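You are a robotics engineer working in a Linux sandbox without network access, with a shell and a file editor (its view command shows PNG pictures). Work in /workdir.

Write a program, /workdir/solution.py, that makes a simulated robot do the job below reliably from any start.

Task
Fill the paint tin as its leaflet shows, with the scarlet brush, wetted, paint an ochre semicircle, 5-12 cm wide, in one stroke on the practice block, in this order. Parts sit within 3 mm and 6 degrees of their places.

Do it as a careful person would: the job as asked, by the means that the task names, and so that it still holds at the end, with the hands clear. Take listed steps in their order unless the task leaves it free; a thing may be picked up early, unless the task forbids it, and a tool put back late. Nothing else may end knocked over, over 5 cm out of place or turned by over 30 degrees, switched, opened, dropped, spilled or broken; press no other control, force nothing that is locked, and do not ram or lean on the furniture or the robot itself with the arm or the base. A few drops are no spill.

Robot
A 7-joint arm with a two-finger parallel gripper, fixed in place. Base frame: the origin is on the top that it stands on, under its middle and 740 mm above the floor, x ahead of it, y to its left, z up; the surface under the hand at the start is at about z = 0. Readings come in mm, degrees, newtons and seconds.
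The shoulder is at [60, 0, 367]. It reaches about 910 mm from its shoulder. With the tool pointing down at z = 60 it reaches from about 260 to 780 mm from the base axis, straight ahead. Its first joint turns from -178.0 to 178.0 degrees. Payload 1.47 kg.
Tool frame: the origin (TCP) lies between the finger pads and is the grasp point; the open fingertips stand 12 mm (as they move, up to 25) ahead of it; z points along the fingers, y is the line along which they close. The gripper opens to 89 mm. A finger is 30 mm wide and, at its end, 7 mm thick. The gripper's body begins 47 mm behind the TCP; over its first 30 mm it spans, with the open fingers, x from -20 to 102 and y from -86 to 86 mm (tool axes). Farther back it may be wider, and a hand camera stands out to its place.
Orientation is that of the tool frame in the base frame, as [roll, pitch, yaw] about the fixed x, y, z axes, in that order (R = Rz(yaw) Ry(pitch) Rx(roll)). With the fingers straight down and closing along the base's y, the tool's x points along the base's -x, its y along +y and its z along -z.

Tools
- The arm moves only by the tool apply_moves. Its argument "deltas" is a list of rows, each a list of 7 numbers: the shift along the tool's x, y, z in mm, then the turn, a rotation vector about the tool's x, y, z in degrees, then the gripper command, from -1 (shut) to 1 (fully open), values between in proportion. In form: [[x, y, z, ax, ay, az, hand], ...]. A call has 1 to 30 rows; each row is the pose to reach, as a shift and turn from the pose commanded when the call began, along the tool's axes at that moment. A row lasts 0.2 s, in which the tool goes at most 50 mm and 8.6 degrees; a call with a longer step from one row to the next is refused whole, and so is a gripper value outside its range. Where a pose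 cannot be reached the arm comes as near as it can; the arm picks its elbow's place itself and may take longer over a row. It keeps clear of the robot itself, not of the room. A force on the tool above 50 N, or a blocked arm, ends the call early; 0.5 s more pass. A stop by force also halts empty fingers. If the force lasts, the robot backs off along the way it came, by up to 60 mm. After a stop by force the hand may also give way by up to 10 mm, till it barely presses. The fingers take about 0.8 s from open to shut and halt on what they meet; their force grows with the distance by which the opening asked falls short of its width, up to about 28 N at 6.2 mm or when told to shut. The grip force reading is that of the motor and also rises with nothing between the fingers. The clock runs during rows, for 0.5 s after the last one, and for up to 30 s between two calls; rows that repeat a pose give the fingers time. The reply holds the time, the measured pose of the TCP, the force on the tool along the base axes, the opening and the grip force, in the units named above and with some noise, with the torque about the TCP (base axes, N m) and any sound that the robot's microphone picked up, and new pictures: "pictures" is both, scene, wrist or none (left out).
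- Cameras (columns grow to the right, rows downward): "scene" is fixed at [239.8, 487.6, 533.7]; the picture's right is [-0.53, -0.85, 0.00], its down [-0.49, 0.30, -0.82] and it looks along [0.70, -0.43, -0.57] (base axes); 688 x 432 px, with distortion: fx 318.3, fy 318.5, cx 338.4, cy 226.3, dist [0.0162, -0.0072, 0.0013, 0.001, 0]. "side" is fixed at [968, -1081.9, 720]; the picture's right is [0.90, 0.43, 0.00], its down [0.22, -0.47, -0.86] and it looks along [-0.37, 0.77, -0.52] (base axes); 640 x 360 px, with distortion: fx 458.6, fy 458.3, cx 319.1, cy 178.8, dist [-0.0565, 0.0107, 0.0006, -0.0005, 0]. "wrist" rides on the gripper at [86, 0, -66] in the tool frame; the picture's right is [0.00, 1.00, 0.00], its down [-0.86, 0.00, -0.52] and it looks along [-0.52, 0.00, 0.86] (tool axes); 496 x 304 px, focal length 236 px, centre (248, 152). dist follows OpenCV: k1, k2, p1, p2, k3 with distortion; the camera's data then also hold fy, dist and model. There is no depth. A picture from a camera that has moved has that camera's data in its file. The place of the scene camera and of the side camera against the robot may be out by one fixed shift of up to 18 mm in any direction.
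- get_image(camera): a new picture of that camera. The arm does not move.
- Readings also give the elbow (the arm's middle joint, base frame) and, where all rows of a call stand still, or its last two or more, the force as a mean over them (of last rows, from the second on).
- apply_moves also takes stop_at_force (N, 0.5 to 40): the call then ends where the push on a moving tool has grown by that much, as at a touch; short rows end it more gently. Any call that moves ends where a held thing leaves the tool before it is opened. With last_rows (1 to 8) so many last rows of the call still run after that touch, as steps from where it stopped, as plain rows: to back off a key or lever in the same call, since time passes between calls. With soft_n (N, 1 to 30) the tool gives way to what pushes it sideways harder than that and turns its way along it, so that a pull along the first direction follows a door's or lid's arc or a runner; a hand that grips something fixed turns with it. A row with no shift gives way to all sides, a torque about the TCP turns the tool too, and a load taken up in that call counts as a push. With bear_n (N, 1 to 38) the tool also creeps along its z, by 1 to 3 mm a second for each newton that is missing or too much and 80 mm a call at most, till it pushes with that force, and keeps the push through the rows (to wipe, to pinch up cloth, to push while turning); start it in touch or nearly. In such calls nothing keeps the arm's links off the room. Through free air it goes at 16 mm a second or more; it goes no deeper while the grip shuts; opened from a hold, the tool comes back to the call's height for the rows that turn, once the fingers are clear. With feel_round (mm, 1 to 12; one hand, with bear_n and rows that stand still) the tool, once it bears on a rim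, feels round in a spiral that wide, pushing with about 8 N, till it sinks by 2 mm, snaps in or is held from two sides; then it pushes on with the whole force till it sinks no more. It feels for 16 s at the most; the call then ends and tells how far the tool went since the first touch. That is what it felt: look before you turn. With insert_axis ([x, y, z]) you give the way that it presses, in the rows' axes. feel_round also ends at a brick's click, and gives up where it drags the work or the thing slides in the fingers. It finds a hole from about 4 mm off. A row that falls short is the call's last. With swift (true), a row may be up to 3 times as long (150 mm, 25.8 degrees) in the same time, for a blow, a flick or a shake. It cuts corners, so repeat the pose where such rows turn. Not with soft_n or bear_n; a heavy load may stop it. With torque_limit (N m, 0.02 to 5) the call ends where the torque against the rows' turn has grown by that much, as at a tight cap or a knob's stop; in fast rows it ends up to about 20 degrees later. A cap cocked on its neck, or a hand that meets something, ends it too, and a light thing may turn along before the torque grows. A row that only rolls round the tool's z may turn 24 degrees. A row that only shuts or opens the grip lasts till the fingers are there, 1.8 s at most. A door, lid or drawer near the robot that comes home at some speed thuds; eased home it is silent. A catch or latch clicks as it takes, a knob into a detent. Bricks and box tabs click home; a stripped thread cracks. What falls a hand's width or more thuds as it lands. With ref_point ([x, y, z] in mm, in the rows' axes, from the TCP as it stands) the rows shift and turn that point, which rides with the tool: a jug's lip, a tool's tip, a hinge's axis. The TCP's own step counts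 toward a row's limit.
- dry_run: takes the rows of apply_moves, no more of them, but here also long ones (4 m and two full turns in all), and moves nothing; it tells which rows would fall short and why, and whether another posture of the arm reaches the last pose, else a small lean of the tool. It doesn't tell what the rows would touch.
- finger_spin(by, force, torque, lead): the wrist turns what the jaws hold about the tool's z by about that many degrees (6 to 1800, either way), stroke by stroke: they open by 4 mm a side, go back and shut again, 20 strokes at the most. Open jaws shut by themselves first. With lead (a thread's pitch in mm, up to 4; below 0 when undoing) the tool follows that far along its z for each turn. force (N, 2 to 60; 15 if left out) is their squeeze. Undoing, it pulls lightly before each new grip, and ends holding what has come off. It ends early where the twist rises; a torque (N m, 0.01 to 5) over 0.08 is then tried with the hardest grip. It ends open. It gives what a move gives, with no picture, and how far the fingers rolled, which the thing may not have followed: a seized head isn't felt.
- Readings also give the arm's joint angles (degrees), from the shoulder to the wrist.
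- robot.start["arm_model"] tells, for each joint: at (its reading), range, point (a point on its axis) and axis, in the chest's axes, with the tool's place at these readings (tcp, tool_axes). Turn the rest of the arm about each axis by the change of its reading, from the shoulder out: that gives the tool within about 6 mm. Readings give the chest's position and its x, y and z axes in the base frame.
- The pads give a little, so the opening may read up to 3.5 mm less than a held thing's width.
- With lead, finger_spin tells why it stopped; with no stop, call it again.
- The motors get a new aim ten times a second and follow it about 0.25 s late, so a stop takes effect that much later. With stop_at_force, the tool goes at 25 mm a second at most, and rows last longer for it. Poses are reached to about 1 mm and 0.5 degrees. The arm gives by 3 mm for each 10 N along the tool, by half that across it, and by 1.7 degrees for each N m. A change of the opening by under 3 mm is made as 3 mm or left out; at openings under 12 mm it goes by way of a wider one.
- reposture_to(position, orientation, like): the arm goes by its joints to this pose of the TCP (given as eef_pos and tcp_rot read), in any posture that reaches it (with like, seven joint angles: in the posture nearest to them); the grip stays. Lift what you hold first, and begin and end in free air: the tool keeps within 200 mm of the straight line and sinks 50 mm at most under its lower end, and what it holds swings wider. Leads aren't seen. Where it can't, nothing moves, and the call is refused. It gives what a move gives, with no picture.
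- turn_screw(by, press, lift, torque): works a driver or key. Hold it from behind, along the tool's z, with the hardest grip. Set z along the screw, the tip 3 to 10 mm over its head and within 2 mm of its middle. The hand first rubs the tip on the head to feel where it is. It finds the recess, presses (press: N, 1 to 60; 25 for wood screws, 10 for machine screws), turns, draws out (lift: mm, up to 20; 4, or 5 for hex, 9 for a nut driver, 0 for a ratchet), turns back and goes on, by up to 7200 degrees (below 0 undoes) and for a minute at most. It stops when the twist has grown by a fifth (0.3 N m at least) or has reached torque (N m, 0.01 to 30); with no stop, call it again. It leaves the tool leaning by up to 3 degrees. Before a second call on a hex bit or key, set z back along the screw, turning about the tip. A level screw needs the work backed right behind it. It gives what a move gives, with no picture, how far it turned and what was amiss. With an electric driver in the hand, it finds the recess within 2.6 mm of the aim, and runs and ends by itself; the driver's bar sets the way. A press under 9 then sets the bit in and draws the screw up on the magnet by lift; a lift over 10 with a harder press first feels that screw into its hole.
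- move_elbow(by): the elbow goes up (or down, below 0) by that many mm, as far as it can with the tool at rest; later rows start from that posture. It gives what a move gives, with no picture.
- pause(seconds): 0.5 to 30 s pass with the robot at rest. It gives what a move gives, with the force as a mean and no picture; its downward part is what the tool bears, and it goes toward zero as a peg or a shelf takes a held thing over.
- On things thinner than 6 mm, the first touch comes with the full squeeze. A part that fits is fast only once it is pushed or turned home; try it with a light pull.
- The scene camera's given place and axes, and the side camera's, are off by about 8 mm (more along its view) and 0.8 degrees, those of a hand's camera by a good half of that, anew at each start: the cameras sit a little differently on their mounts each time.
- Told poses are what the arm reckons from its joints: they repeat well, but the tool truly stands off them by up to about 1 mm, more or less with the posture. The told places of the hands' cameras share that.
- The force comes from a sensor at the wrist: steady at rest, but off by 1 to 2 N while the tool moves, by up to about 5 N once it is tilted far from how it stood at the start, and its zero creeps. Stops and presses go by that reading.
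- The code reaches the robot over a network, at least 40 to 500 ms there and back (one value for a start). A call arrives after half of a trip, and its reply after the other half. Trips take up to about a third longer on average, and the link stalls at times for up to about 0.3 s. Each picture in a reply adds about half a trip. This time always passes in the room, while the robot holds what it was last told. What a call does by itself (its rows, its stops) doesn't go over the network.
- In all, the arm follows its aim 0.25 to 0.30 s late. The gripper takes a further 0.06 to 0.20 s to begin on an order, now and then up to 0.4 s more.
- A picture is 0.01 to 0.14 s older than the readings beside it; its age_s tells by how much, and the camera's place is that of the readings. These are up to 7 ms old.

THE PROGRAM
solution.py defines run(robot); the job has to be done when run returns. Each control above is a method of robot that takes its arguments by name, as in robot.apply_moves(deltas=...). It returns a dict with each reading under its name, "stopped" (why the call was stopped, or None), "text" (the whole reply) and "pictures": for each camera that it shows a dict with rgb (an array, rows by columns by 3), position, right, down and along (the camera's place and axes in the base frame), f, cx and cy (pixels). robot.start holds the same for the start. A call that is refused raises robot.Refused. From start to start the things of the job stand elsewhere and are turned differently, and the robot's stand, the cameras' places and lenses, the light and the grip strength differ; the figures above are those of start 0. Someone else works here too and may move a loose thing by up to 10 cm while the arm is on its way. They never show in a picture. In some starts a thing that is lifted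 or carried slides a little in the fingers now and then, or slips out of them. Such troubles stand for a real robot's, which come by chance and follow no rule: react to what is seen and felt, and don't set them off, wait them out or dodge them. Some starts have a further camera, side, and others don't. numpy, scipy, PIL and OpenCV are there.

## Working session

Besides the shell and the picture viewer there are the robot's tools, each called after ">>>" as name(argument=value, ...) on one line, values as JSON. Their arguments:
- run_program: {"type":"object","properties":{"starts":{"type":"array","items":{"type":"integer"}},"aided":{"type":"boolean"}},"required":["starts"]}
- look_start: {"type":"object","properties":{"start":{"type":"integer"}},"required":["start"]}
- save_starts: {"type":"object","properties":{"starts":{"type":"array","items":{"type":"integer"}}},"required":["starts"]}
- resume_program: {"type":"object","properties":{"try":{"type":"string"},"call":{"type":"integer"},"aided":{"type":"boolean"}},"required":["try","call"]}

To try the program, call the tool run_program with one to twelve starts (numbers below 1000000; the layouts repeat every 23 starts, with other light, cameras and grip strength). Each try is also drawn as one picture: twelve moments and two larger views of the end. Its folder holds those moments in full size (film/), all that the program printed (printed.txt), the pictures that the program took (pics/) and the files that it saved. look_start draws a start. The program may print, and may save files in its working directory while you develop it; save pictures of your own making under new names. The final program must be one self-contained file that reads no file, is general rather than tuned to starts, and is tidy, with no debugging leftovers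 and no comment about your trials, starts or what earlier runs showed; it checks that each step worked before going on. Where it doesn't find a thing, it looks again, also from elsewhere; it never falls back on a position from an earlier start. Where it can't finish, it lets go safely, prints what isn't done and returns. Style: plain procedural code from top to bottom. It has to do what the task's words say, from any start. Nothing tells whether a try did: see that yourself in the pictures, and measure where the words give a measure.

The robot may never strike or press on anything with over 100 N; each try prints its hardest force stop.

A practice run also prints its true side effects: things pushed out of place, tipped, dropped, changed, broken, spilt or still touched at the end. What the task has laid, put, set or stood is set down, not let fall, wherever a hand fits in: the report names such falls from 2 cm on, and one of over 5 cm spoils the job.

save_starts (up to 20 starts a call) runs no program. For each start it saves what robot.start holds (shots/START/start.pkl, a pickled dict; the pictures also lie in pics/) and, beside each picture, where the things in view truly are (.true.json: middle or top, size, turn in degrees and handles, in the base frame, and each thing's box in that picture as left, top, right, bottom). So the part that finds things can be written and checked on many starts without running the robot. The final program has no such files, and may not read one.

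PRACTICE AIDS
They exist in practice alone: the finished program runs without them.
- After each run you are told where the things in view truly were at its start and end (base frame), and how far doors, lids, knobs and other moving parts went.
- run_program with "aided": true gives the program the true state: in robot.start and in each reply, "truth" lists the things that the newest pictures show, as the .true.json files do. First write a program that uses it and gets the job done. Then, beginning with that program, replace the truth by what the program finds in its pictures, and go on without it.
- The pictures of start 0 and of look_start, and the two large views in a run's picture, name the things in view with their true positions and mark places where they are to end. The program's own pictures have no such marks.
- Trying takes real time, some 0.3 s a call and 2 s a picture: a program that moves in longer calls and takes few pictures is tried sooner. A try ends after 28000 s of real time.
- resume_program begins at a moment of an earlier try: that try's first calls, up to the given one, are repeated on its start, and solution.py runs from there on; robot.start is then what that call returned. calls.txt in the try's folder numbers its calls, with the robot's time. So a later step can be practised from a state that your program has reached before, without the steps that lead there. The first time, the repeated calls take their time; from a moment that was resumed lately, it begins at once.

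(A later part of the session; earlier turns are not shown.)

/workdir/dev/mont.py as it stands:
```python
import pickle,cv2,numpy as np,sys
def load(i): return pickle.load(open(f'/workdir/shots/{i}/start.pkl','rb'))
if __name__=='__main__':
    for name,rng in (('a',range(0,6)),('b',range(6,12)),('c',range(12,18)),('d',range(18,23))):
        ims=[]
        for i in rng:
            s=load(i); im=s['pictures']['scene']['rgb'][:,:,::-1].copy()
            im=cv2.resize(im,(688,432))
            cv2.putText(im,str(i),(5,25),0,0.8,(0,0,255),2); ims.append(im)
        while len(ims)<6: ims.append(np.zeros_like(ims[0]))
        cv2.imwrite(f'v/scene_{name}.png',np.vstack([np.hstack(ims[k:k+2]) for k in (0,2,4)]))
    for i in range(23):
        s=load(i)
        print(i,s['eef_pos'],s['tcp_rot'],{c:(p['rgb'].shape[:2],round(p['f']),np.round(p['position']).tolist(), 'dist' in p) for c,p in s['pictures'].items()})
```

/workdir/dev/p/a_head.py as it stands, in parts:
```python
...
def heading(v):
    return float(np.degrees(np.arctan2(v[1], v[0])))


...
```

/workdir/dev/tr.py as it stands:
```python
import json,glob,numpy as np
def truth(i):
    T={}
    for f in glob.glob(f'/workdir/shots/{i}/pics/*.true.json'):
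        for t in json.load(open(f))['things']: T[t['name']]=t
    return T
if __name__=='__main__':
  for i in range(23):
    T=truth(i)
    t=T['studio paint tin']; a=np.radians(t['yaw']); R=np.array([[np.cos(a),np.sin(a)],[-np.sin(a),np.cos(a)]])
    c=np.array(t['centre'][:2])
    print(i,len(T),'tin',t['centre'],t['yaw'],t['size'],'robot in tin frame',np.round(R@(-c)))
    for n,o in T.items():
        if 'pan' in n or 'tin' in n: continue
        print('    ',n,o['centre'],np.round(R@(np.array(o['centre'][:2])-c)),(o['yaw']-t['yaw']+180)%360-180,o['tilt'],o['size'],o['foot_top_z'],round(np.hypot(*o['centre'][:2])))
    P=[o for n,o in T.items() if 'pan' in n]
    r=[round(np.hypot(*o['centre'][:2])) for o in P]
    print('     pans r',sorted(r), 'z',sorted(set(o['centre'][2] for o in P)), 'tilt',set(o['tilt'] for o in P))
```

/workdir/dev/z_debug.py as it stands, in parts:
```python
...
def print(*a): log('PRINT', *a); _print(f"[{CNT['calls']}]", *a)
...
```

```bash
cd /workdir && cat dev/p/a_head.py && cat dev/p/c_cam.py
```

```text
"""Fill the paint tin as its leaflet shows, then paint an ochre semicircle on the practice block.

Lengths are in mm and angles in degrees. A pose is a pair (position, rotation matrix) in the base
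frame. The tin's own frame has x along the rows of wells and y towards the open lid.
"""
import itertools

import cv2
import numpy as np
from scipy.ndimage import binary_fill_holes, distance_transform_edt, gaussian_filter1d
from scipy.optimize import least_squares
from scipy.spatial.transform import Rotation

# The leaflet's order: the row by the hinge from left to right, then the front row, then the tube.
NAMES = ["lemon yellow", "yellow ochre", "orange", "cadmium red", "rose", "violet",
         "cobalt blue", "turquoise", "sap green", "burnt umber", "lamp black", "chinese white"]
COLOURS = np.array([[235, 215, 30], [190, 140, 45], [238, 110, 20], [210, 35, 30], [225, 90, 160],
                    [95, 45, 150], [35, 70, 185], [25, 150, 155], [60, 135, 35], [100, 58, 35],
                    [35, 35, 38], [235, 235, 228]], float)
HUES = np.array([60, 38, 20, 0, -45, -105, -129, -175, 108])
OCHRE, UMBER, BLACK, WHITE = 1, 9, 10, 11
EDGE_CONTRAST = 1.2
MAT_GREY = (105, 113, 110)

# Sizes of the things. Heights count from the table top.
MAT_TOP, TRAY_TOP, WELL_FLOOR, CHART_TOP, PAPER_TOP, CUP_TOP = 12.0, 21.0, 16.0, 14.0, 20.0, 62.0
TRAY = np.array([79.15, 60.05])
TIN_PARTS = {"tray": ((-81, -62), (81, 71, TRAY_TOP)), "lid": ((-81, 62), (81, 188, CHART_TOP + 0.5)),
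             "left rim": ((-81, 62), (-74, 188, TRAY_TOP)), "right rim": ((74, 62), (81, 188, TRAY_TOP)),
             "far rim": ((-81, 179), (81, 188, TRAY_TOP))}
WELLS = np.array([[-59.5 + 23.8 * i, y] for y in (36.0, -10.0) for i in range(6)])
SWATCHES = np.array([[-59.7 + 23.9 * i, y, CHART_TOP] for y in (160.2, 105.0) for i in range(6)])
GROOVE = np.array([0.0, -46.5])
PAN, PAINT, LETTERING, STRIPE = np.array([9.5, 15.0, 5.5]), (8.2, 13.7), 2.0, -2.2
BLOCK = np.array([85.0, 62.5])
CUP_RADIUS, TUBE_LEVEL, BRUSH_LEVEL = 33.0, 24.0, 27.0
TUBE_RADIUS, BAND, GROOVE_LEVEL, TUBE_LIKENESS = 4.5, 45.0, 20.5, 40.0
RESTS = {"tube": ((-35.5, 35.5), (4.5, 10, 12.5)), "brush": ((-31, 49), (6, 15, 14))}
BENCH_LOW, BENCH_HIGH, LEAFLET_LEAN = (-450, -310), (450, 290), 25.0

# Places on the brush, from its tip; the angles by which it pivots in the fingers; the figure it paints.
TUFT, FERRULE_END, BRUSH_GRIP = 10.0, 46.0, 98.0
RUB_FEED, STROKE_FEED, LAST_SLOPE = 6.0, 64.0, 19.0
FIGURE_RADIUS, FIGURE_PLACES = 30.0, [(-40, -28), (40, -28), (-40, 28), (40, 28)]

# The hand: its camera, and how far the fingertips stand ahead of the TCP at each opening.
CAMERA_AT = np.array([86.0, 0.0, -66.0])
CAMERA_AXES = Rotation.from_matrix([[0, -0.8557, -0.5175], [1, 0, 0], [0, -0.5175, 0.8557]]).as_matrix()
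TIP_GAPS, TIP_AHEAD = [0, 9, 19, 30, 40, 50, 70, 89], [24.5, 25.2, 25.3, 25.0, 24.1, 22.9, 19.0, 12.0]
UP = np.array([0.0, 0.0, 1.0])

# Things are carried with their lowest point at HOVER, over everything but the cup.
CLUTTER_TOP, HOVER = 35.0, 46.0

S = {}


class Trouble(Exception):
    """A step did not work out; the caller may look again and retry."""


# ---------------------------------------------------------------- geometry

def turn(axis, degrees):
    return cv2.Rodrigues(np.asarray(axis, float) * np.radians(degrees))[0]


def about_x(degrees):
    return turn([1, 0, 0], degrees)


def about_y(degrees):
    return turn([0, 1, 0], degrees)


def about_z(degrees):
    return turn([0, 0, 1], degrees)


def rotation_vector(R):
    return Rotation.from_matrix(R).as_rotvec(degrees=True)


def unit(v):
    return np.asarray(v, float) / np.linalg.norm(v)


def wrap(degrees, period=360):
    return (degrees + period / 2) % period - period / 2


def heading(v):
    return float(np.degrees(np.arctan2(v[1], v[0])))


def hand_down(yaw, tilt=0.0):
    """Fingers down with the camera on the side that yaw points to; a positive tilt lifts the camera."""
    return about_z(yaw) @ np.diag([1.0, -1.0, -1.0]) @ about_y(tilt)


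def flat_pose(x, y, yaw, z=0.0):
    return np.array([x, y, z], float), about_z(yaw)


def to_base(pose, points):
    return np.asarray(points, float) @ pose[1].T + pose[0]


def to_local(pose, points):
    return (np.asarray(points, float) - pose[0]) @ pose[1]


def grid_points(*axes):
    return np.array(list(itertools.product(*axes)), float)


def tip_ahead(gap):
    return float(np.interp(gap, TIP_GAPS, TIP_AHEAD))


# ---------------------------------------------------------------- cameras

def make_view(picture):
    axes = Rotation.from_matrix(np.c_[picture["right"], picture["down"], picture["along"]]).as_matrix()
    rgb = np.asarray(picture["rgb"], np.uint8)
    focal = np.array([picture["f"], picture.get("fy", picture["f"])], float)
    centre = np.array([picture["cx"], picture["cy"]], float) - 0.5
    if picture.get("dist") is not None:
        lens = np.array([[focal[0], 0, centre[0]], [0, focal[1], centre[1]], [0, 0, 1]])
        rgb = cv2.undistort(rgb, lens, np.array(picture["dist"], float))
    told = np.array(picture["position"], float), axes
    return {"rgb": rgb.astype(np.float32), "told": told, "pose": told, "focal": focal, "centre": centre,
            "hidden": np.zeros(rgb.shape[:2], np.uint8)}


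def mounted(told, mount):
    return to_base(told, mount[:3]), told[1] @ turn(mount[3:], 1)


def hand_view(picture, tool, gap):
    """A wrist picture with the camera's true place, and a mask of what the fingers and their load hide."""
    view = make_view(picture)
    view["pose"] = mounted(view["told"], S["mount"])
    tip, half = tip_ahead(gap), gap / 2
    parts = [grid_points((-15, 15), (half, half + 7), (tip, tip - 16)),
             grid_points((-15, 15), (half, half + 13), (tip - 16, tip - 45)),
             np.r_[grid_points((-18, 18), (half - 1, half + 18), (tip - 37, tip - 60)),
                   grid_points((-10, 10), (half * 0.72 + 56,), (tip - 70,))]]
    if S["load"] is not None:
        parts.append(np.concatenate([ball[:3] + (ball[3] + 2) * grid_points(*[(-1, 1)] * 3) for ball in S["load"]]))
    for part, side in itertools.product(parts, (1, -1)):
        outline = project(view, to_base(tool, part * [1, side, 1]))
        cv2.fillConvexPoly(view["hidden"], cv2.convexHull(np.round(outline).astype(np.int32)), 1)
    reach = 5 if S["mount"].any() else 29
    view["hidden"] = cv2.dilate(view["hidden"], np.ones((reach, reach), np.uint8))
    return view


def look():
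    reply = command("apply_moves", deltas=[[0, 0, 0, 0, 0, 0, S["grip"]]], pictures="wrist")
    return {**hand_view(reply["pictures"]["wrist"], tool_pose(), opening()), "posture": joints()}


def project(view, points, pose=None):
    local = to_local(pose or view["pose"], points)
    return local[..., :2] / np.maximum(local[..., 2:], 1.0) * view["focal"] + view["centre"]


def sight_line(view, pixel):
    flat = (np.asarray(pixel, float) - view["centre"]) / view["focal"]
    return np.concatenate([flat, np.ones_like(flat[..., :1])], axis=-1) @ view["pose"][1].T


def on_level(view, pixel, z):
    origin, line = view["pose"][0], sight_line(view, pixel)
    return origin + line * (z - origin[2]) / line[..., 2:]


def sample(image, pixels, outside=0):
    """An image's values at pixel positions (an array of any shape whose last axis is column, row)."""
    flat = pixels.reshape(-1, 2).astype(np.float32)
    count = len(flat)
    flat = np.r_[flat, np.zeros((-count % 1024, 2), np.float32)].reshape(-1, 1024, 2)
    values = cv2.remap(image, flat, None, cv2.INTER_LINEAR, borderValue=(outside,) * 4)
    return values.reshape(-1, *image.shape[2:])[:count].reshape(pixels.shape[:-1] + image.shape[2:])


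def seen_at(view, points):
    """The colours at points in space, and where they are in the picture and not hidden."""
    pixels = project(view, points)
    return sample(view["rgb"], pixels), sample(view["hidden"] * np.float32(1), pixels, 1) < 0.01


def level_grid(frame, low, high, z, pitch):
    x, y = np.meshgrid(np.arange(low[0], high[0] + 1e-6, pitch), np.arange(low[1], high[1] + 1e-6, pitch))
    return to_base(frame, np.dstack([x, y, np.full_like(x, z)]))


def look_posture(target, distance, slant=None, aside=0.0):
    """A posture that has the target in the clear part of the picture, seen along about the given direction."""
    slant = -UP if slant is None else unit(slant)
    outward = heading(target - S["shoulder"])
    options = []
    for yaw, tilt in itertools.product(range(-180, 180, 20), (-30, -15, 0, 15, 30, 45, 60)):
        R = hand_down(outward + yaw, tilt)
        line = R @ CAMERA_AXES @ unit([0, -0.08 + aside, 1])
        off = np.degrees(np.arccos(np.clip(line @ slant, -1, 1)))
        options.append((off + 0.15 * abs(tilt), target - distance * line - R @ CAMERA_AT, R))
    best = (np.inf, None)
    for cost, p, R in sorted(options, key=lambda option: option[0]):
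        if cost > best[0] - 3:
            break
        q = posture_for(p, R, opening(), load=S["load"], room=12)
        if q is not None and not stand_hides(p + R @ CAMERA_AT, target):
            best = min(best, (cost + 0.35 * effort(q), q), key=lambda option: option[0])
    return best[1]


def stand_hides(eye, points, margin=8.0):
    """Where the robot's own stand lies between the eye and the points."""
    hidden = np.zeros(np.shape(points)[:-1], bool)
    for name in ("stand", "foot", "column"):
        centre, _, half, _ = S["boxes"][name]
        ends = np.array([centre + side * (half + margin) - points for side in (-1, 1)]) / (eye - points + 1e-9)
        hidden |= np.maximum(ends.min(axis=0).max(axis=-1), 0) < np.minimum(ends.max(axis=0).min(axis=-1), 1)
    return hidden


def look_at(target, distance, slant=None, aside=0.0):
    for farther in (0, 40, 90, 160):
        q = look_posture(np.asarray(target, float), distance + farther, slant, aside)
        if q is not None:
            travel(q)
            return look()
    raise Trouble("no place to look from")


def contrasts(rgb):
    red, green, blue = rgb[..., 0], rgb[..., 1], rgb[..., 2]
    return np.stack([(red + green + blue) / 3, red - green, 0.8 * ((red + green) / 2 - blue)], axis=-1)


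def from_above(views, points):
    """The colours at level points, each from the picture that shows it most steeply, and where any does."""
    rgb, nearest = np.zeros(points.shape, np.float32), np.full(points.shape[:-1], np.inf)
    for view in views:
        colour, visible = seen_at(view, points)
        aside = np.linalg.norm((points - view["pose"][0])[..., :2], axis=-1)
        better = visible & (aside < nearest) & ~stand_hides(view["pose"][0], points, 2)
        rgb[better], nearest[better] = colour[better], aside[better]
    return rgb, np.isfinite(nearest)


def filled(rgb, known):
    """The picture with each unknown spot in the colour of the nearest known one."""
    rows, columns = distance_transform_edt(~known, return_distances=False, return_indices=True)
    return np.where(known[..., None], rgb, cv2.blur(rgb[rows, columns], (15, 15)))


def best_matches(views, draw, radius, z, frame, reach, pitch, yaws, count=1, skip=None):
    """Where a flat drawing fits the pictures best: a list of (score, pose), best first.

    draw(x, y) gives the drawing's colours at points of its own frame, with NaN outside it.
    """
    radius, reach = np.ceil(np.array([radius, reach]) / pitch) * pitch
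    x, y = np.meshgrid(*[np.arange(-radius, radius + pitch / 2, pitch)] * 2)
    points = level_grid(frame, (-reach - radius,) * 2, (reach + radius,) * 2, z, pitch)
    rgb, visible = from_above(views, points)
    if skip is not None:
        visible &= ~skip(points)
    if not visible.any():
        return [(0.0, frame)]
    rgb = filled(rgb, visible)
    image = contrasts(rgb).astype(np.float32)
    scores = []
    for yaw in yaws:
        c, s = np.cos(np.radians(yaw)), np.sin(np.radians(yaw))
        drawing = contrasts(draw(c * x + s * y, c * y - s * x))
        inside = np.isfinite(drawing[..., 0]).astype(np.float32)
        drawing = np.nan_to_num(drawing - np.nanmean(drawing, axis=(0, 1))).astype(np.float32)
        sums = [cv2.matchTemplate(image[..., k], inside, cv2.TM_CCORR) for k in range(3)]
        spread = cv2.matchTemplate((image ** 2).sum(axis=2), inside, cv2.TM_CCORR)
        spread = np.maximum(spread - sum(v ** 2 for v in sums) / inside.sum(), 0) + 150 * inside.sum()
        scores.append(cv2.matchTemplate(image, drawing, cv2.TM_CCORR) / np.sqrt(spread * (drawing ** 2).sum()))
    scores, found = np.array(scores), []
    for _ in range(count):
        k, row, column = np.unravel_index(scores.argmax(), scores.shape)
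        place = to_base(frame, [column * pitch - reach, row * pitch - reach, 0]) * [1, 1, 0]
        found.append((float(scores[k, row, column]), (place, frame[1] @ about_z(yaws[k]))))
        near = int(80 / pitch)
        scores[:, max(0, row - near):row + near, max(0, column - near):column + near] = -1
    return found


def painted(x, layers):
    """A drawing made of (where, colour) layers, the last on top."""
    rgb = np.full(x.shape + (3,), np.nan)
    for where, colour in layers:
        rgb[where] = colour
    return rgb


def within(x, y, centre, half):
    return (np.abs(x - centre[0]) < half[0]) & (np.abs(y - centre[1]) < half[1])


def find_edges(view, points, normals, reach, strength=12.0):
    """Search across each point for the step from bright to dark: (found, pixel, normal in the picture)."""
    steps = np.arange(-reach - 1.5, reach + 1.51, 0.15)
    lines = points[:, None] + normals[:, None] * steps[:, None]
    rgb, visible = seen_at(view, lines)
    fall = -gaussian_filter1d(rgb.mean(axis=2), 3, axis=1, order=1) / 0.15
    fall[:, :8] = fall[:, -8:] = 0
    pixel = project(view, lines[np.arange(len(points)), fall.argmax(axis=1)])
    along = project(view, points + np.cross(normals, UP)) - project(view, points)
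    across = np.c_[-along[:, 1], along[:, 0]] / np.linalg.norm(along, axis=1, keepdims=True)
    return visible.all(axis=1) & (fall.max(axis=1) > strength), pixel, across


def rectangle_outline(half, z, count=22):
    points, normals = [], []
    for axis, side in itertools.product((0, 1), (-1, 1)):
        for t in np.linspace(-0.9, 0.9, count):
            normal = np.eye(3)[axis] * side
            points.append(normal * half[axis] + np.eye(3)[1 - axis] * half[1 - axis] * t + UP * z)
            normals.append(normal)
    return np.array(points), np.array(normals)


# ---------------------------------------------------------------- the tin

def draw_tin(x, y):
    """The open tin from above, about the middle of its hinge, with the pans that are in it."""
    patches = [((0, 62), (94, 136), MAT_GREY), ((0, 62), (82, 125), (35, 38, 50)), ((0, 0), TRAY, (235, 235, 232)),
               ((0, 124), (75, 56), (215, 215, 205)), (GROOVE, (52, 6), (175, 175, 172))]
    for i in range(12):
        patches += [(SWATCHES[i], (9, 16), COLOURS[i]), (WELLS[i], (9, 14), COLOURS[i] if i in S["seated"] else 190)]
    return painted(x, [(within(x, y + 62, centre, half), colour) for centre, half, colour in patches])


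def match_tin(view, frame, reach, pitch, yaws, count=1):
    found = best_matches([view], draw_tin, 160, 18, frame, reach, pitch, yaws, count)
    return [(score, (to_base(pose, [0, -62, 0]), pose[1])) for score, pose in found]


def tin_marks(view, tin, reach):
    """The tray's edges and the middles of the lid's colour patches, as found in a picture."""
    points, normals = rectangle_outline(TRAY, TRAY_TOP)
    found, pixel, across = find_edges(view, to_base(tin, points), normals @ tin[1].T, reach)
    marks = [(points[found], pixel[found], across[found])]
    for swatch in SWATCHES[:WHITE]:
        patch = level_grid(tin, swatch[:2] - [11.5, 19], swatch[:2] + [11.5, 19], CHART_TOP, 0.5)
        rgb, visible = seen_at(view, patch)
        pale = rgb.min(axis=2)
        high, low = np.percentile(pale, (92, 55))
        if visible.all() and high - low > 25:
            weight = np.clip(2 * (high - pale) / (high - low) - 0.5, 0, 1)[..., None]
            middle = project(view, (patch * weight).sum(axis=(0, 1)) / weight.sum())
            marks.append(([swatch] * 2, [middle] * 2, 1.5 * np.eye(2)))
    return [np.concatenate(column) for column in zip(*marks)]


def mark_errors(view, marks, pose, camera=None):
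    points, pixel, across = marks
    return ((project(view, to_base(pose, points), camera) - pixel) * across).sum(axis=1)


def fit_flat(view, pose, find_marks, reaches, height_play):
    """Refine a level pose on one picture: (pose, marks), or None where too little of it fits."""
    x = np.array([*pose[0][:2], heading(pose[1][:, 0]), 0.0])
    for reach in reaches:
        marks = find_marks(view, flat_pose(*x), reach)
        if len(marks[0]) < 20:
            return None
        fit = least_squares(lambda v: np.r_[mark_errors(view, marks, flat_pose(*v)), v[3] / height_play],
                            x, loss="cauchy", f_scale=max(0.5, reach / 5))
        x = fit.x
    good = np.abs(mark_errors(view, marks, flat_pose(*x))) < 1.2
    grip_on_pose = np.linalg.eigvalsh(fit.jac[:, :3].T @ fit.jac[:, :3])[0]
    if good.sum() < 20 or good.mean() < 0.7 or grip_on_pose < 2:
        return None
    return flat_pose(*x), [column[good] for column in marks]


def tin_in_view(view, guess, reach=40, yaws=range(-12, 13, 4)):
    hinge = to_base(guess, [0, 62, 0]) * [1, 1, 0], guess[1]
    for score, pose in match_tin(view, hinge, reach, 2.5, list(yaws)):
        if score > 0.45:
            return fit_flat(view, pose, tin_marks, (7, 4, 2, 2), 0.5 if S["mount"].any() else 20)
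    return None


def set_tin(pose):
    S["tin"] = pose
    for name, (low, high) in TIN_PARTS.items():
        box_between(name, (pose[0] * [1, 1, 0], pose[1]), (*low, 0), high, 0.3)
    for i in S["seated"]:
        add_box(f"well {i}", (to_base(pose, [*WELLS[i], WELL_FLOOR + PAN[2]]), pose[1]), PAN, 0.3)


def guess_tin(views):
    """Likely places of the tin from pictures taken far off, best first."""
    found = []
    for view in views:
        found += match_tin(view, flat_pose(150, 100, 0), 750, 6, list(range(0, 360, 8)), 2)
    found = [(score, pose) for score, pose in found if 200 < np.linalg.norm(pose[0]) < 850]
    support = [sum(s for s, other in found if np.linalg.norm(other[0] - pose[0]) < 50) + score
               for score, pose in found if score > 0.4]
    poses = [pose for score, pose in found if score > 0.4]
    return [poses[k] for k in np.argsort(support)[::-1]]


def find_tin():
    """Look for the tin with the hand's camera, first where the start's pictures suggest."""
    pictures = S["robot"].start["pictures"]
    views = [hand_view(p, tool_pose(), opening()) if name == "wrist" else make_view(p)
             for name, p in pictures.items()]
    bearing = heading(tool_pose()[0] - S["shoulder"])
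    bearings = [heading(pose[0] - S["shoulder"]) for pose in guess_tin(views)[:2]]
    for bearing in bearings + [bearing + k for k in (0, 45, -45, 90, -90)]:
        p = S["shoulder"] * [1, 1, 0] + about_z(bearing) @ [370, 0, 300]
        q = posture_for(p, hand_down(bearing, 35), opening())
        if q is None:
            continue
        travel(q)
        view = look()
        for guess in guess_tin([view]):
            fit = tin_in_view(view, guess)
            if fit is not None:
                return fit[0]
    raise Trouble("the paint tin was not found")


def calibrate(tin):
    """Work out how the hand's camera sits on its mount, from pictures of the tin from all round."""
    shots = []
    for yaw, tilt, distance, aside in ((0, 0, 230, 0.45), (0, 0, 230, 0), (180, 0, 230, -0.45), (180, 0, 230, 0),
                                       (-90, 25, 280, 0.5), (-90, 25, 280, -0.5), (90, 25, 220, 0), (-90, -5, 190, 0),
                                       (45, 25, 250, 0), (135, 25, 250, 0), (-30, 25, 230, 0), (-150, 25, 230, 0)):
        R = hand_down(heading(tin[1][:, 0]) + yaw, tilt)
        p = to_base(tin, [0, 40, 18]) - R @ (CAMERA_AT + distance * CAMERA_AXES @ unit([aside, -0.1, 1]))
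        q = posture_for(p, R, opening(), room=15)
        if q is not None and len(shots) < 8:
            shots.append(q)
    views = []
    for q in sorted(shots, key=lambda q: q[6]):
        travel(q)
        views.append(look())
    return fit_mount(views, tin)


def fit_mount(views, tin):
    def errors(x):
        seen = [mark_errors(view, marks, flat_pose(*x[6:]), mounted(view["told"], x[:6])) for view, marks in fits]
        return np.concatenate(seen + [x[:3] / 10, x[3:6], x[9:] * 2])

    fits = [(view, fit[1]) for view in views for fit in [tin_in_view(view, tin)] if fit is not None]
    if len(fits) < 4:
        raise Trouble("too few clear pictures of the tin")
    x = np.array([0] * 6 + [*tin[0][:2], heading(tin[1][:, 0]), 0])
    for _ in range(3):
        x = least_squares(errors, x, loss="cauchy", f_scale=0.5).x
        fits = [(view, tin_marks({**view, "pose": mounted(view["told"], x[:6])}, flat_pose(*x[6:]), 2))
                for view in views]
    if np.median(np.abs(errors(x))) > 0.5:
        raise Trouble("the pictures of the tin do not agree")
    S["mount"] = x[:6]
    return flat_pose(*x[6:])


def find_tin_again():
    for slant in (None, S["tin"][1] @ [0, 0.5, -1]):
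        view = look_at(to_base(S["tin"], [0, 50, TRAY_TOP]), 300, slant)
        fit = tin_in_view(view, S["tin"], 130, range(-44, 45, 4))
        if fit is not None:
            return set_tin(fit[0])
    return set_tin(find_tin())


def check_tin(view):
    """Measure the tin anew on a close picture; if it is not where it was, find it again and say so."""
    fit = fit_flat(view, S["tin"], tin_marks, (4, 2, 2), 0.5)
    if fit is None or np.linalg.norm(fit[0][0] - S["tin"][0]) > 5:
        find_tin_again()
        return False
    set_tin(fit[0])
    return True
```

```bash
cd /workdir && cat dev/p/g_fill.py && cat dev/off.py && cat dev/ed.py
```

```text
# ---------------------------------------------------------------- taking and setting down

def lowest(R, gap, load=None):
    """How far below the TCP the hand and its load reach."""
    balls = hand_balls(gap) if load is None else np.r_[hand_balls(gap), load]
    return -float((balls[:, :3] @ R[2] - balls[:, 3]).min())


def plan_reach(p, R, gap, ignore=(), load=None, top=HOVER):
    """How to come down to a pose with the fingers at an opening, or None where the arm cannot."""
    ignore = (*ignore, "clutter")
    q = posture_for(p, R, gap, ignore)
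    if q is not None:
        rise = max(top + lowest(R, gap, load) - p[2], 12)
        for way in (UP - R[2, 1] * R[:, 1], -R[:, 2]):
            lift = way * rise / way[2]
            hover = follow_poses(q, [(p + lift * t, R) for t in (0.1, 0.25, 0.5, 0.75, 1)], gap, ignore)
            if hover is not None and posture_room(hover, gap, (), load) > 2:
                return {"tool": (p, R), "gap": gap, "lift": lift, "hover": hover, "load": load}
    return None


def hover_over(reach):
    """Go to the top of a reach with empty fingers, and take a picture there."""
    set_opening(reach["gap"])
    travel(reach["hover"])
    return look()


def take(reach, width):
    """Come down on a thing, shut the fingers on it and lift it."""
    p, R = reach["tool"]
    move_to(p + reach["lift"], R)
    S["way out"] = p + reach["lift"]
    if move_to(p, R, 5, stop_at_force=5):
        raise Trouble("the fingers met something on the way down")
    set_opening(0)
    if abs(opening() - width) > 2:
        set_opening(reach["gap"])
        raise Trouble("the fingers did not shut on the thing")
    S["load"], S["width"] = reach["load"], opening()
    withdraw(12)
    check_hold()


def check_hold():
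    if opening() < S["width"] - 3:
        raise Trouble("the thing slipped out of the fingers")


def withdraw(step=20):
    if S["way out"] is not None:
        move_to(S["way out"], None, step)
        S["way out"] = None


def touch_down(p, R, force, beyond=4.0):
    """Lower what is held towards a pose until it touches: how far above the pose that was."""
    move_to(np.array([p[0], p[1], tool_pose()[0][2]]), R)
    move_to(p - beyond * UP, R, 1.5, stop_at_force=force)
    check_hold()
    return tool_pose()[0][2] - p[2]


def let_go(gap):
    set_opening(gap)
    S["load"] = S["held"] = None
    withdraw()


def carry_to(reach):
    if reach is None:
        raise Trouble("the place cannot be reached")
    travel(reach["hover"])
    S["way out"] = reach["tool"][0] + reach["lift"]
    check_hold()


def free_places(clearance):
    """Level places on the mat or in front of it, with room round them and in easy reach, nearest first."""
    here, places = tool_pose()[0], []
    for place in to_base(S["mat"], grid_points(np.arange(-360, 361, 20), np.arange(-280, 141, 20), (0,))):
        above = np.array([[*place[:2], 18, clearance], [*place[:2], 140, 115]])
        if (320 < np.linalg.norm((place - S["shoulder"])[:2]) < 600
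                and room_around(above, ("table", "mat", "clutter")) > 0
                and on_mat(place, clearance) == on_mat(place, -clearance)):
            places.append(place + UP * MAT_TOP * on_mat(place))
    return sorted(places, key=lambda place: np.linalg.norm(place - here) + np.linalg.norm(place - S["tin"][0]))


def set_aside(tilt, clearance=50):
    """Lay what is held on a free place, with the tool at a tilt: the place.

    Where it touches too high, something has come to lie there, and another place is tried.
    """
    load, gap, yaw = S["load"], opening() + 12, heading(tool_pose()[1][:, 1]) + 90
    middle, occupied = load[:, :3].mean(axis=0), []
    for place in free_places(clearance)[:60]:
        if any(np.linalg.norm(place - other) < clearance + 20 for other in occupied):
            continue
        reaches = []
        for R in (hand_down(yaw + more, tilt) for more in range(0, 360, 45)):
            p = place - R @ middle * [1, 1, 0] - UP * (load[:, :3] @ R[2] - load[:, 3]).min()
            reaches.append(plan_reach(p, R, gap, (), load))
        if any(reaches):
            reach = min(filter(None, reaches), key=lambda option: effort(option["hover"]))
            carry_to(reach)
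            if touch_down(*reach["tool"], 3, 8) < 6 or len(occupied) == 2:
                let_go(gap)
                return place
            occupied.append(place)
            withdraw()
    raise Trouble("no free place")


def recover():
    """After a step that failed: back off, and set down or let go of what is in the fingers."""
    try:
        command("pause", seconds=0.5)
        lost = S["load"] is not None and opening() < S["width"] - 3
        was_held, place = S["held"], tool_pose()[0]
        if lost:
            S["load"] = S["held"] = None
        withdraw()
        if S["held"] == "pan":
            examine(set_aside(S["laying tilt"]))
        elif S["held"] == "tube":
            lay_tube_aside()
        elif S["held"] == "brush":
            return_brush()
        else:
            set_opening(50)
            if lost and was_held == "pan":
                find_tin_again()
                look_round(place)
    except Trouble as trouble:
        print(f"While backing off: {trouble}")


def keep_trying(step, tries, *arguments):
    """Repeat a step until it reports that it is done, or the same trouble keeps coming back."""
    troubles = []
    for _ in range(tries):
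        try:
            if S["held"] is None and step(*arguments):
                return True
            if S["held"] is not None:
                recover()
        except Trouble as trouble:
            print(f"Trying again: {trouble}")
            recover()
            troubles.append(str(trouble))
            if troubles.count(troubles[-1]) == 6:
                break
    return False


# ---------------------------------------------------------------- filling the tin

def pan_width(side):
    return 2 * PAN[int(side % 180 == 0)]


def grip_on_pan(pose, grip):
    """The tool's pose on a pan.

    A grip is (side, tilt, skew, aside, depth). Side 0 or 180 takes the pan by its ends and 90 or 270
    by its long sides. With a skew the pads meet these faces at an angle, and set the pan straight as
    they shut. Aside and depth place the fingertips from the pan's middle, along the tool's x and z.
    """
    side, tilt, skew, aside, depth = grip
    R = pose[1] @ hand_down(side, tilt) @ about_x(skew)
    return pose[0] + R @ [aside, 0, depth - tip_ahead(pan_width(side))], R


def plan_grip(pan, grip):
    tool, width = grip_on_pan(pan["pose"], grip), pan_width(grip[0])
    if any(np.linalg.norm(p - tool[0]) < 7 and R[:, 2] @ tool[1][:, 2] > 0.97 and abs(R[:, 1] @ tool[1][:, 1]) > 0.9
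           for p, R in S["failed grips"]):
        return None
    corners = to_local(tool, to_base(pan["pose"], grid_points((-1, 1), (-1, 1), (-1, 1)) * PAN))
    for spare in (14, 7):
        reach = plan_reach(*tool, width + spare, (pan["box"],), np.c_[corners, np.zeros(8)])
        if reach is not None:
            return {**reach, "grip": grip, "cost": 0.1 * effort(reach["hover"]) + 3 * (spare < 10)}
    return None


def seating_grip(i, side):
    """The grip by the top of the ends in which a pan goes into its well, clear of its neighbours."""
    shift = 3 * ((i % 6 > 0 and i - 1 in S["seated"]) - (i % 6 < 5 and i + 1 in S["seated"]))
    return side, 0, 0, shift * (1 if side == 0 else -1), 5 - PAN[2]


def seating_tool(i, side):
    centre, R = well_pose(i)
    return grip_on_pan((centre - UP * S["tin"][0][2], R), seating_grip(i, side))


def plan_seating(i, side, load=None):
    return plan_reach(*seating_tool(i, side), 36, (), load)


def direct_plan(i, pan):
    """A grip in which a flat pan can go straight to its well, or None."""
    if pan["colour"] == i and tilt_of(pan["pose"]) < 1:
        for side in ((180, 0) if i % 6 < 3 else (0, 180)):
            plans = [plan_grip(pan, (taken_from, *seating_grip(i, side)[1:])) for taken_from in (0, 180)]
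            if any(plans) and plan_seating(i, side):
                return {**min(filter(None, plans), key=lambda plan: plan["cost"]), "laying tilt": 0, "side": side}
    return None


def deepest_grip(pan, *grip):
    """How deep the fingers can go round a pan before they meet something."""
    width, ignore = pan_width(grip[0]), (pan["box"], "clutter")
    for depth in np.arange(6, -10, -0.75):
        p, R = grip_on_pan(pan["pose"], (*grip, depth))
        if all(hand_room(p, R, gap, ignore) > 0.3 for gap in (width + 7, width)):
            return depth
    return -20


def ways_to_lay(side, tilt, upside_down):
    """The tool's tilts for laying down a pan held in a grip, each with a cost.

    A pan that is let go at a roll of up to 40 degrees falls flat. One that cannot be turned so far
    at once is put on its long side, to be taken again.
    """
    rolls = {} if upside_down else {0: 0, 15: 1.2, 30: 2.4, 40: 5}
    if side % 180 == 0:
        rolls.update({80: 31, 90: 30, 100: 31})
    ways = [(wrap(tilt - sign * roll), cost) for roll, cost in rolls.items() for sign in (1, -1)]
    return [(laying, cost + 0.02 * abs(laying)) for laying, cost in ways if -45 <= laying <= 50]


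def turning_grips(pan, side, tilt, skew):
    """The grips at one attitude that hold enough of a pan: (cost, grip, tilt for laying it down), best first."""
    down = -(pan["pose"][1] @ hand_down(side, tilt) @ about_x(skew))[2, 2]
    ways = ways_to_lay(side, tilt, tilt_of(pan["pose"]) > 135)
    if down < 0.4 or not ways:
        return []
    across, lost = pan_width(side + 90) / 2, pan_width(side) / 2 * np.sin(np.radians(abs(skew)))
    face = grid_points(np.arange(0.5 - across, across), (0,), np.arange(-5, 6)) @ hand_down(0, tilt)
    grips = []
    for aside in range(-16, 17, 4):
        free = deepest_grip(pan, side, tilt, skew, aside)
        for laying, cost in ways:
            up = hand_down(0, laying)[2]
            depth = min(free, (aside * up[0] - 15 * abs(up[0]) - (face @ up).min() - 1) / -up[2])
            area = np.sum(within(face[:, 0], face[:, 2], (aside, depth - lost - 8), (15, 8)))
            if area >= 15:
                grips.append((cost + 500 / area + 6 * (1 - down), (side, tilt, skew, aside, depth), laying))
    return sorted(grips)


def turning_plan(pan):
    """A grip in which a pan that cannot go straight to its well can be laid down better, or None."""
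    plans = []
    for skews in ((0,), (12, -12), (24, -24)):
        for side, tilt, skew in itertools.product(range(0, 360, 90), range(-180, 180, 10), skews):
            for cost, grip, laying in turning_grips(pan, side, tilt, skew)[:9:3]:
                plan = plan_grip(pan, grip)
                if plan is not None:
                    plans.append({**plan, "cost": plan["cost"] + cost + 0.5 * abs(skew), "laying tilt": laying})
                    break
        if any(plan["cost"] < 30 + 25 * (tilt_of(pan["pose"]) > 135) for plan in plans):
            break
    return min(plans, key=lambda plan: plan["cost"], default=None)


def take_pan(pan, plan):
    """Look at a pan once more and take it; False if it lies so differently that a new plan is due."""
    check_pan(pan, hover_over(plan))
    p, R = grip_on_pan(pan["pose"], plan["grip"])
    if np.linalg.norm(p - plan["tool"][0]) > 3.5 or np.linalg.norm(rotation_vector(R.T @ plan["tool"][1])) > 6:
        return False
    forget_pan(pan)
    S["laying tilt"] = plan["laying tilt"]
    try:
        take({**plan, "tool": (p, R)}, pan_width(plan["grip"][0]))
    except Trouble:
        S["load"] = None
        S["failed grips"].append((p, R))
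        set_opening(plan["gap"])
        withdraw()
        look_round(pan["pose"][0])
        raise
    S["held"] = "pan"
    return True


def lower_into_tin(pose_for, plan_for, play):
    """Carry what is held over its place in the tin and lower it until it is down at the right height."""
    for _ in range(2):
        carry_to(plan_for())
        if check_tin(look()):
            break
    else:
        raise Trouble("the tin could not be measured")
    p, R = pose_for()
    for offset in ((0, 0, 0), (2, 0, 0), (-2, 0, 0), (0, 2, 0), (0, -2, 0)):
        if touch_down(p + R @ offset * [1, 1, 0], R, 3.5) < play:
            return
        move_by(4 * UP)
    raise Trouble("it did not go into its place")


def sits_in_well(i, view):
    """Whether paint of the right colour shows squarely in a well; white paint has no outline to go by."""
    centre, R = well_pose(i)
    shifts = grid_points(np.arange(-5, 6), np.arange(-5, 6), (0,))
    best = shifts[pan_scores([view], centre + shifts, np.tile(R, (len(shifts), 1, 1)), 0.6)[:, 2].argmax()]
    return colour_of([view], (centre, R)) == i and (i == WHITE or np.linalg.norm(best) < 3.1)


def note_seated(i):
    S["seated"].add(i)
    set_tin(S["tin"])
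    return True


def fill_well(i):
    """One step towards having a pan in its well: True once it is there."""
    if pan_for(i) is None:
        search_for_pans(lambda: pan_for(i) is not None)
    pan = pan_for(i)
    if pan["colour"] == i and tilt_of(pan["pose"]) < 1 and np.linalg.norm(pan["pose"][0] - well_pose(i)[0]) < 2.5:
        forget_pan(pan)
        return note_seated(i)
    plan = direct_plan(i, pan) or turning_plan(pan)
    if plan is None:
        S["failed grips"].clear()
        forget_pan(pan)
        if pan["colour"] == i:
            examine(pan["pose"][0])
        raise Trouble("no way to grip the pan")
    if not take_pan(pan, plan):
        return False
    S["failed grips"].clear()
    if "side" not in plan:
        examine(set_aside(plan["laying tilt"]))
        return False
    lower_into_tin(lambda: seating_tool(i, plan["side"]), lambda: plan_seating(i, plan["side"], S["load"]), 3)
    let_go(36)
    view = look()
    check_tin(view)
    if sits_in_well(i, view) or sits_in_well(i, look_at(well_pose(i)[0], 165)):
        return note_seated(i)
    examine(well_pose(i)[0])
    raise Trouble("the pan did not show as seated")


# ---------------------------------------------------------------- the tube

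def band_darkness(inner, band, outer):
    return np.minimum((inner + outer) / 2 - band, 3 * (outer - band))


def tube_likeness(rgb, pitch):
    """For each spot of a picture from above: how clearly a pale bar with a dark band at each end lies along it."""
    def mean_over(image, length, width):
        means = cv2.blur(image, (int(length / pitch) | 1, int(width / pitch) | 1))
        return lambda x, y: np.roll(means, (-round(y / pitch), -round(x / pitch)), (0, 1))

    pale, light = rgb.min(axis=2), rgb.max(axis=2)
    body, edge, band = mean_over(pale, 26, 4), mean_over(pale, 26, 1), mean_over(light, 2, 7)
    beside = sum(np.min([edge(0, side * y) for y in (4, 5, 7)], axis=0) for side in (-1, 1)) / 2
    ridge = body(0, 0) - beside
    signs = [np.min([np.roll(ridge, round(x / pitch), 1) for x in (-26, 0, 26)], axis=0)]
    for side in (-1, 1):
        inner, middle, outer = (band(side * (BAND + k), 0) for k in (-3, 0, 3))
        dark = np.minimum(band_darkness(inner, middle, outer), body(0, 0) - middle)
        signs.append(cv2.dilate(dark, np.ones((1, int(9 / pitch)), np.uint8)))
    return np.cbrt(np.prod(np.maximum(signs, 0), axis=0))


def tube_guesses(views, frame, level, reach, pitch, yaws):
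    """For each turn from a frame, the place within reach that looks most like the tube: (score, pose), best first."""
    points = level_grid(frame, (-reach - 60,) * 2, (reach + 60,) * 2, level + TUBE_RADIUS, pitch)
    rgb, known = from_above(views, points)
    known &= to_local(S["mat"], points)[..., 1] < S["mat half"][1] + 35
    rgb, rim, found = filled(rgb, known), int(60 / pitch), []
    for yaw in yaws:
        turned = cv2.warpAffine(rgb, cv2.getRotationMatrix2D((len(rgb) // 2,) * 2, yaw, 1), rgb.shape[:2])
        _, score, _, spot = cv2.minMaxLoc(tube_likeness(turned, pitch)[rim:-rim, rim:-rim])
        R = frame[1] @ about_z(yaw)
        found.append((score, (frame[0] * [1, 1, 0] + R @ [*(np.array(spot) * pitch - reach), 0], R)))
    return sorted(found, key=lambda guess: -guess[0])


def measure_tube(view, guess, level):
    """The tube's pose and the height of its middle, from the dark bands at its ends; None if it doesn't show."""
    score, axis = tube_guesses([view], guess, level, 12, 0.5, range(-10, 11))[0]
    if score < TUBE_LIKENESS:
        return None
    bands = []
    for side in (-1, 1):
        patch = level_grid(axis, (side * BAND - 14, -7), (side * BAND + 14, 7), level + TUBE_RADIUS, 0.25)[:, ::side]
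        rgb, visible = seen_at(view, patch)
        shade = cv2.blur(rgb.mean(axis=2), (7, 25))
        dip = band_darkness(shade[:, :-24], shade[:, 12:-12], shade[:, 24:]) * visible[:, 12:-12]
        dip[:14] = dip[-14:] = 0
        innermost = np.argmax(dip.max(axis=0) > max(18, 0.5 * dip.max()) - 0.1)
        if dip.max() < 18 or not visible[14:-14, innermost:innermost + 32].all():
            return None
        dip[:, innermost + 16:] = 0
        weight = np.maximum(dip - 0.75 * dip.max(), 0)[..., None]
        bands.append((patch[:, 12:-12] * weight).sum(axis=(0, 1)) / weight.sum())
    eye, run = view["pose"][0], bands[1] - bands[0]
    middle = eye + (np.mean(bands, axis=0) - eye) * 2 * BAND / np.linalg.norm(run)
    return flat_pose(*middle[:2], heading(run)), middle[2] - TUBE_RADIUS


def note_tube(pose, level):
    set_thing("tube", pose)
    S["tube level"] = level


def tube_places():
    """Where to look for the tube: where it was, and then wherever the bench shows something like it."""
    yield S["tube"]
    for height, slant in ((300, None), (240, S["tin"][1] @ [0, 0.35, -1])):
        guesses, tried = tube_guesses(survey(height, slant), S["tin"], GROOVE_LEVEL, 450, 1.25, range(0, 180, 2)), []
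        for _, pose in guesses:
            if len(tried) < 4 and all(np.linalg.norm(pose[0] - place) > 25 for place in tried):
                tried.append(pose[0])
                yield pose


def tries_at(pose):
    return sum(np.linalg.norm((p - pose[0])[:2]) < 6 for p, _ in S["failed grips"])


def find_tube():
    """Measure the tube from straight above, leaving out places where it could not be taken."""
    for guess in tube_places():
        level = max(levels_near(guess[0], 0)) + TUBE_RADIUS + 3
        for distance in (200, 260):
            seen = measure_tube(look_at(guess[0] + UP * level, distance), guess, level)
            if seen is not None and tries_at(seen[0]) < 3:
                return note_tube(*seen)
    S["failed grips"].clear()
    raise Trouble("the tube was not found")


def grip_on_tube(pose, level, side, along, roll=0):
    """The tool's pose with the fingertips well below the tube's axis, or as low as the ground allows."""
    R = pose[1] @ about_x(roll) @ hand_down(side)
    ground = TRAY_TOP if over_tray(pose[0]) else MAT_TOP * on_mat(pose[0])
    tips = max(level - S["tin"][0][2] - 3.3, ground + 1.2)
    return to_base(pose, [along, 0, tips]) - R[:, 2] * tip_ahead(9), R


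def groove_pose():
    return to_base(S["tin"], [*GROOVE, 0]) * [1, 1, 0], S["tin"][1]


def plan_tube_grip(pose, level):
    """A grip as near the tube's middle as can be; one that has an end in the groove is taken near the other."""
    places = 0, 15, -15, 30, -30
    if over_tray(pose[0]) and level < TRAY_TOP + 3:
        places = [np.copysign(30, (pose[0] - groove_pose()[0]) @ pose[1][:, 0])]
    for roll, gap, along in itertools.product((0, 20, -20), (30, 18), places):
        plans = []
        for side in (0, 180):
            tool = grip_on_tube(pose, level, side, along, roll)
            axis = to_local(tool, to_base(pose, grid_points(np.linspace(-46, 46, 7), (0,), (level,))))
            reach = plan_reach(*tool, gap, ("tube",), np.c_[axis, [TUBE_RADIUS] * 7])
            plans += [] if reach is None else [{**reach, "grip": (side, along, roll)}]
        if plans:
            return min(plans, key=lambda plan: effort(plan["hover"]))
    raise Trouble("no way to grip the tube")


def take_tube():
    """Look at the tube once more and take it; False if it seems to lie differently."""
    S["failed grips"].append(S["tube"])
    plan = plan_tube_grip(S["tube"], S["tube level"])
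    seen = measure_tube(hover_over(plan), S["tube"], S["tube level"])
    if seen is not None and abs(seen[1] - S["tube level"]) < 2.5:
        note_tube(*seen)
    elif tries_at(S["tube"]) < 2:
        return False
    p, R = grip_on_tube(S["tube"], S["tube level"], *plan["grip"])
    if np.linalg.norm(p - plan["tool"][0]) > 4:
        return False
    drop_box("tube")
    take({**plan, "tool": (p, R)}, 2 * TUBE_RADIUS)
    S["held"] = "tube"
    S["failed grips"].clear()
    return True


def lay_tube_aside():
    place = set_aside(0, 70)
    note_tube(flat_pose(*place[:2], heading(tool_pose()[1][:, 0])), place[2] + TUBE_RADIUS)


def tube_in_groove():
    off = to_local(S["tin"], S["tube"][0] + UP * S["tube level"]) - [*GROOVE, GROOVE_LEVEL]
    return np.all(np.abs(off) < (3, 2.2, 1.5))


def stow_tube():
    """One try at laying the tube in the groove: True once it shows there."""
    def over_groove():
        return grip_on_tube(groove_pose(), GROOVE_LEVEL, side, S["load"][:, 0].mean() * (1 if side else -1))

    find_tube()
    if tube_in_groove() or not take_tube():
        return tube_in_groove()
    side = 180 * (tool_pose()[1][:, 0] @ S["tin"][1][:, 0] < 0)
    if plan_reach(*over_groove(), 15, (), S["load"]) is None:
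        side = 180 - side
    lower_into_tin(over_groove, lambda: plan_reach(*over_groove(), 15, (), S["load"]), 0.3)
    let_go(15)
    note_tube(groove_pose(), GROOVE_LEVEL)
    set_opening(40)
    view = look()
    check_tin(view)
    seen = measure_tube(view, groove_pose(), GROOVE_LEVEL)
    if seen is None:
        raise Trouble("the tube does not show in the groove")
    note_tube(*seen)
    return tube_in_groove()


import sys,glob,pickle,time
sys.path.insert(0,'/workdir/dev')
for f in sorted(glob.glob('/workdir/dev/p/[a-y]_*.py')): exec(compile(open(f).read(),f,'exec'))
from mont import load
from tr import truth
np.set_printoptions(suppress=True,precision=2,linewidth=170)
def offline(i):
    s=load(i); S.clear(); S.update(now=s, grip=1.0, load=None, boxes={}, packed={}, hands={}, mount=np.zeros(6), seated=set(), pans=[], chance=np.random.default_rng(0), edges=pan_edges())
    learn_arm(s); stand_obstacles(); return s

import json
def data(i):
    f=sorted(glob.glob(f'/workdir/runs/*_start{i}/data.pkl'))[-1]; D=pickle.load(open(f,'rb')); offline(i); S['mount']=D['mount']; set_tin(D['tin'])
    for v in D['survey']+D['cup']+[v for n,vs in D['close'] for v in vs]: v['rgb']=v['rgb'].astype('f4')
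    S['white']=white_balance(D['survey'])
    return D
def picview(d,n,gap=88.8):
    p=json.load(open(f'{d}/pics/{n}_wrist.json')); p['rgb']=cv2.imread(f'{d}/pics/{n}_wrist.png')[:,:,::-1]
    v=make_view(p); R=v['told'][1]@CAMERA_AXES.T
    return hand_view(p,(v['told'][0]-R@CAMERA_AT,R),gap)
def picnames(d): return sorted(f.split('/')[-1].split('_')[0] for f in glob.glob(d+'/pics/*_wrist.png'))
def tile(ims,cols,name='a'):
    ims=[np.clip(i,0,255).astype('u1') for i in ims]
    while len(ims)%cols: ims.append(ims[0]*0)
    cv2.imwrite(f'/workdir/v/{name}.png',np.vstack([np.hstack(ims[k:k+cols]) for k in range(0,len(ims),cols)])[:,:,::-1])
def dbg(d):
    D=pickle.load(open(glob.glob(f'/workdir/runs/{d}*/dbg.pkl')[-1],'rb')); S.clear(); S.update(D['S']); S['packed']={}; S['numbers']=itertools.count(100)
    for v in D['views']: v['rgb']=v['rgb'].astype('f4')
    return D['views']
def edit(p,*pairs):
    p='/workdir/dev/'+(p if p.startswith('z_') else 'p/'+p); s=open(p).read()
    for a,b in pairs:
        if isinstance(a,tuple):
            i=s.index(a[0]); j=s.index(a[1],i+1); s=s[:i]+b+s[j:]
        else:
            assert a in s,(p,a); s=s.replace(a,b)
    open(p,'w').write(s)
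```

```bash
cd /workdir && cat > dev/t70.py <<'EOF'
exec(open('/workdir/dev/off.py').read())
B=pickle.load(open('/workdir/dev/brushes.pkl','rb'))
for k,(views,s) in B.items():
    print(k,len(views),list(s.keys())[:40] if k==list(B)[0] else '')
    print('  brush',s['brush'][0],heading(s['brush'][1][:,0]),'home',s['brush home'][0], 'tin', s['tin'][0], heading(s['tin'][1][:,0]))
    print('  ', [np.round(v['pose'][0]).astype(int).tolist() for v in views][:30])
EOF
python3 dev/t70.py; grep -i brush runs/058*/printed.txt | head; ls runs/059*; grep -n "def levels_near" -A14 dev/p/*.py
```

```text
058_start38 27 ['grip', 'load', 'held', 'way out', 'boxes', 'hands', 'mount', 'edges', 'seated', 'pans', 'failed grips', 'figures', 'chance', 'arm', 'shoulder', 'tin', 'white', 'mat', 'mat half', 'block', 'cup', 'tube', 'brush', 'tube level', 'brush home', 'laying tilt', 'width', 'figure place', 'hold', 'free place', 'packed', 'numbers']
  brush [336.21  78.8    0.  ] -89.29823285138832 home [335.21  78.79   0.  ] tin [242.33 353.44   0.08] -89.23924515355945
   [[244, 137, 259], [395, 198, 261], [344, 69, 236], [170, 543, 319], [338, 142, 319], [46, 363, 318], [403, 717, 318], [230, 378, 319], [447, -38, 318], [419, 274, 319], [74, 463, 318], [21, 762, 318], [490, 313, 319], [209, -72, 318], [499, -45, 318], [423, 657, 319], [29, 351, 236], [-70, 315, 147], [246, 138, 259], [395, 199, 261], [344, 68, 236], [337, 206, 111], [312, 356, 330], [270, 390, 195], [246, 139, 258], [246, 138, 258], [339, 66, 236]]
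059_start38 32 
  brush [335.18  80.79   0.  ] -89.29823285138832 home [335.21  78.79   0.  ] tin [242.11 353.39   0.03] -89.31194886197642
   [[245, 137, 259], [395, 199, 260], [344, 71, 236], [170, 544, 319], [359, 112, 318], [46, 363, 318], [272, 357, 319], [404, 717, 319], [360, -17, 319], [489, 84, 319], [491, 450, 318], [65, 453, 319], [22, 762, 319], [327, 90, 236], [170, 544, 318], [338, 142, 319], [57, 363, 319], [404, 717, 319], [231, 367, 318], [447, -38, 318], [420, 263, 319], [84, 452, 319], [21, 761, 319], [491, 509, 319], [490, 303, 319], [209, -72, 318], [499, -55, 318], [246, 138, 259], [395, 199, 260], [344, 70, 236]]
060_start38 32 
  brush [335.18  80.79   0.  ] -89.29823285138832 home [335.21  78.79   0.  ] tin [242.16 353.23  -0.03] -89.30973991385143
   [[246, 138, 258], [394, 199, 261], [344, 70, 236], [170, 543, 318], [339, 141, 319], [47, 364, 318], [262, 361, 318], [403, 717, 318], [471, 351, 319], [447, -71, 318], [75, 452, 319], [410, 222, 319], [32, 762, 319], [282, 267, 319], [509, -83, 319], [341, 68, 236], [170, 544, 318], [338, 141, 319], [46, 364, 318], [262, 360, 319], [403, 717, 319], [471, 341, 319], [447, -38, 318], [74, 452, 319], [22, 762, 318], [410, 222, 319], [209, -71, 319], [252, 288, 319], [412, 656, 318], [246, 138, 259]]
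calls.txt
dbg.pkl
film
film.png
log.txt
pics
printed.txt
solution.py
dev/p/f_find.py:19:def levels_near(place, reach):
dev/p/f_find.py-20-    """The heights of the surfaces within reach of a place."""
dev/p/f_find.py-21-    levels = set()
dev/p/f_find.py-22-    for point in place + grid_points((-reach, 0, reach), (-reach, 0, reach), (0,)) @ S["mat"][1].T:
dev/p/f_find.py-23-        if on_tin(point):
dev/p/f_find.py-24-            levels |= {CHART_TOP} if to_local(S["tin"], point)[1] > 62 else {WELL_FLOOR, TRAY_TOP}
dev/p/f_find.py-25-        elif on_block(point):
dev/p/f_find.py-26-            levels.add(PAPER_TOP)
dev/p/f_find.py-27-        else:
dev/p/f_find.py-28-            levels.add(MAT_TOP if on_mat(point) else 0.0)
dev/p/f_find.py-29-    return sorted(levels)
dev/p/f_find.py-30-
dev/p/f_find.py-31-
dev/p/f_find.py-32-def well_pose(i):
dev/p/f_find.py-33-    return to_base(S["tin"], [*WELLS[i], WELL_FLOOR + PAN[2]]), S["tin"][1]
```

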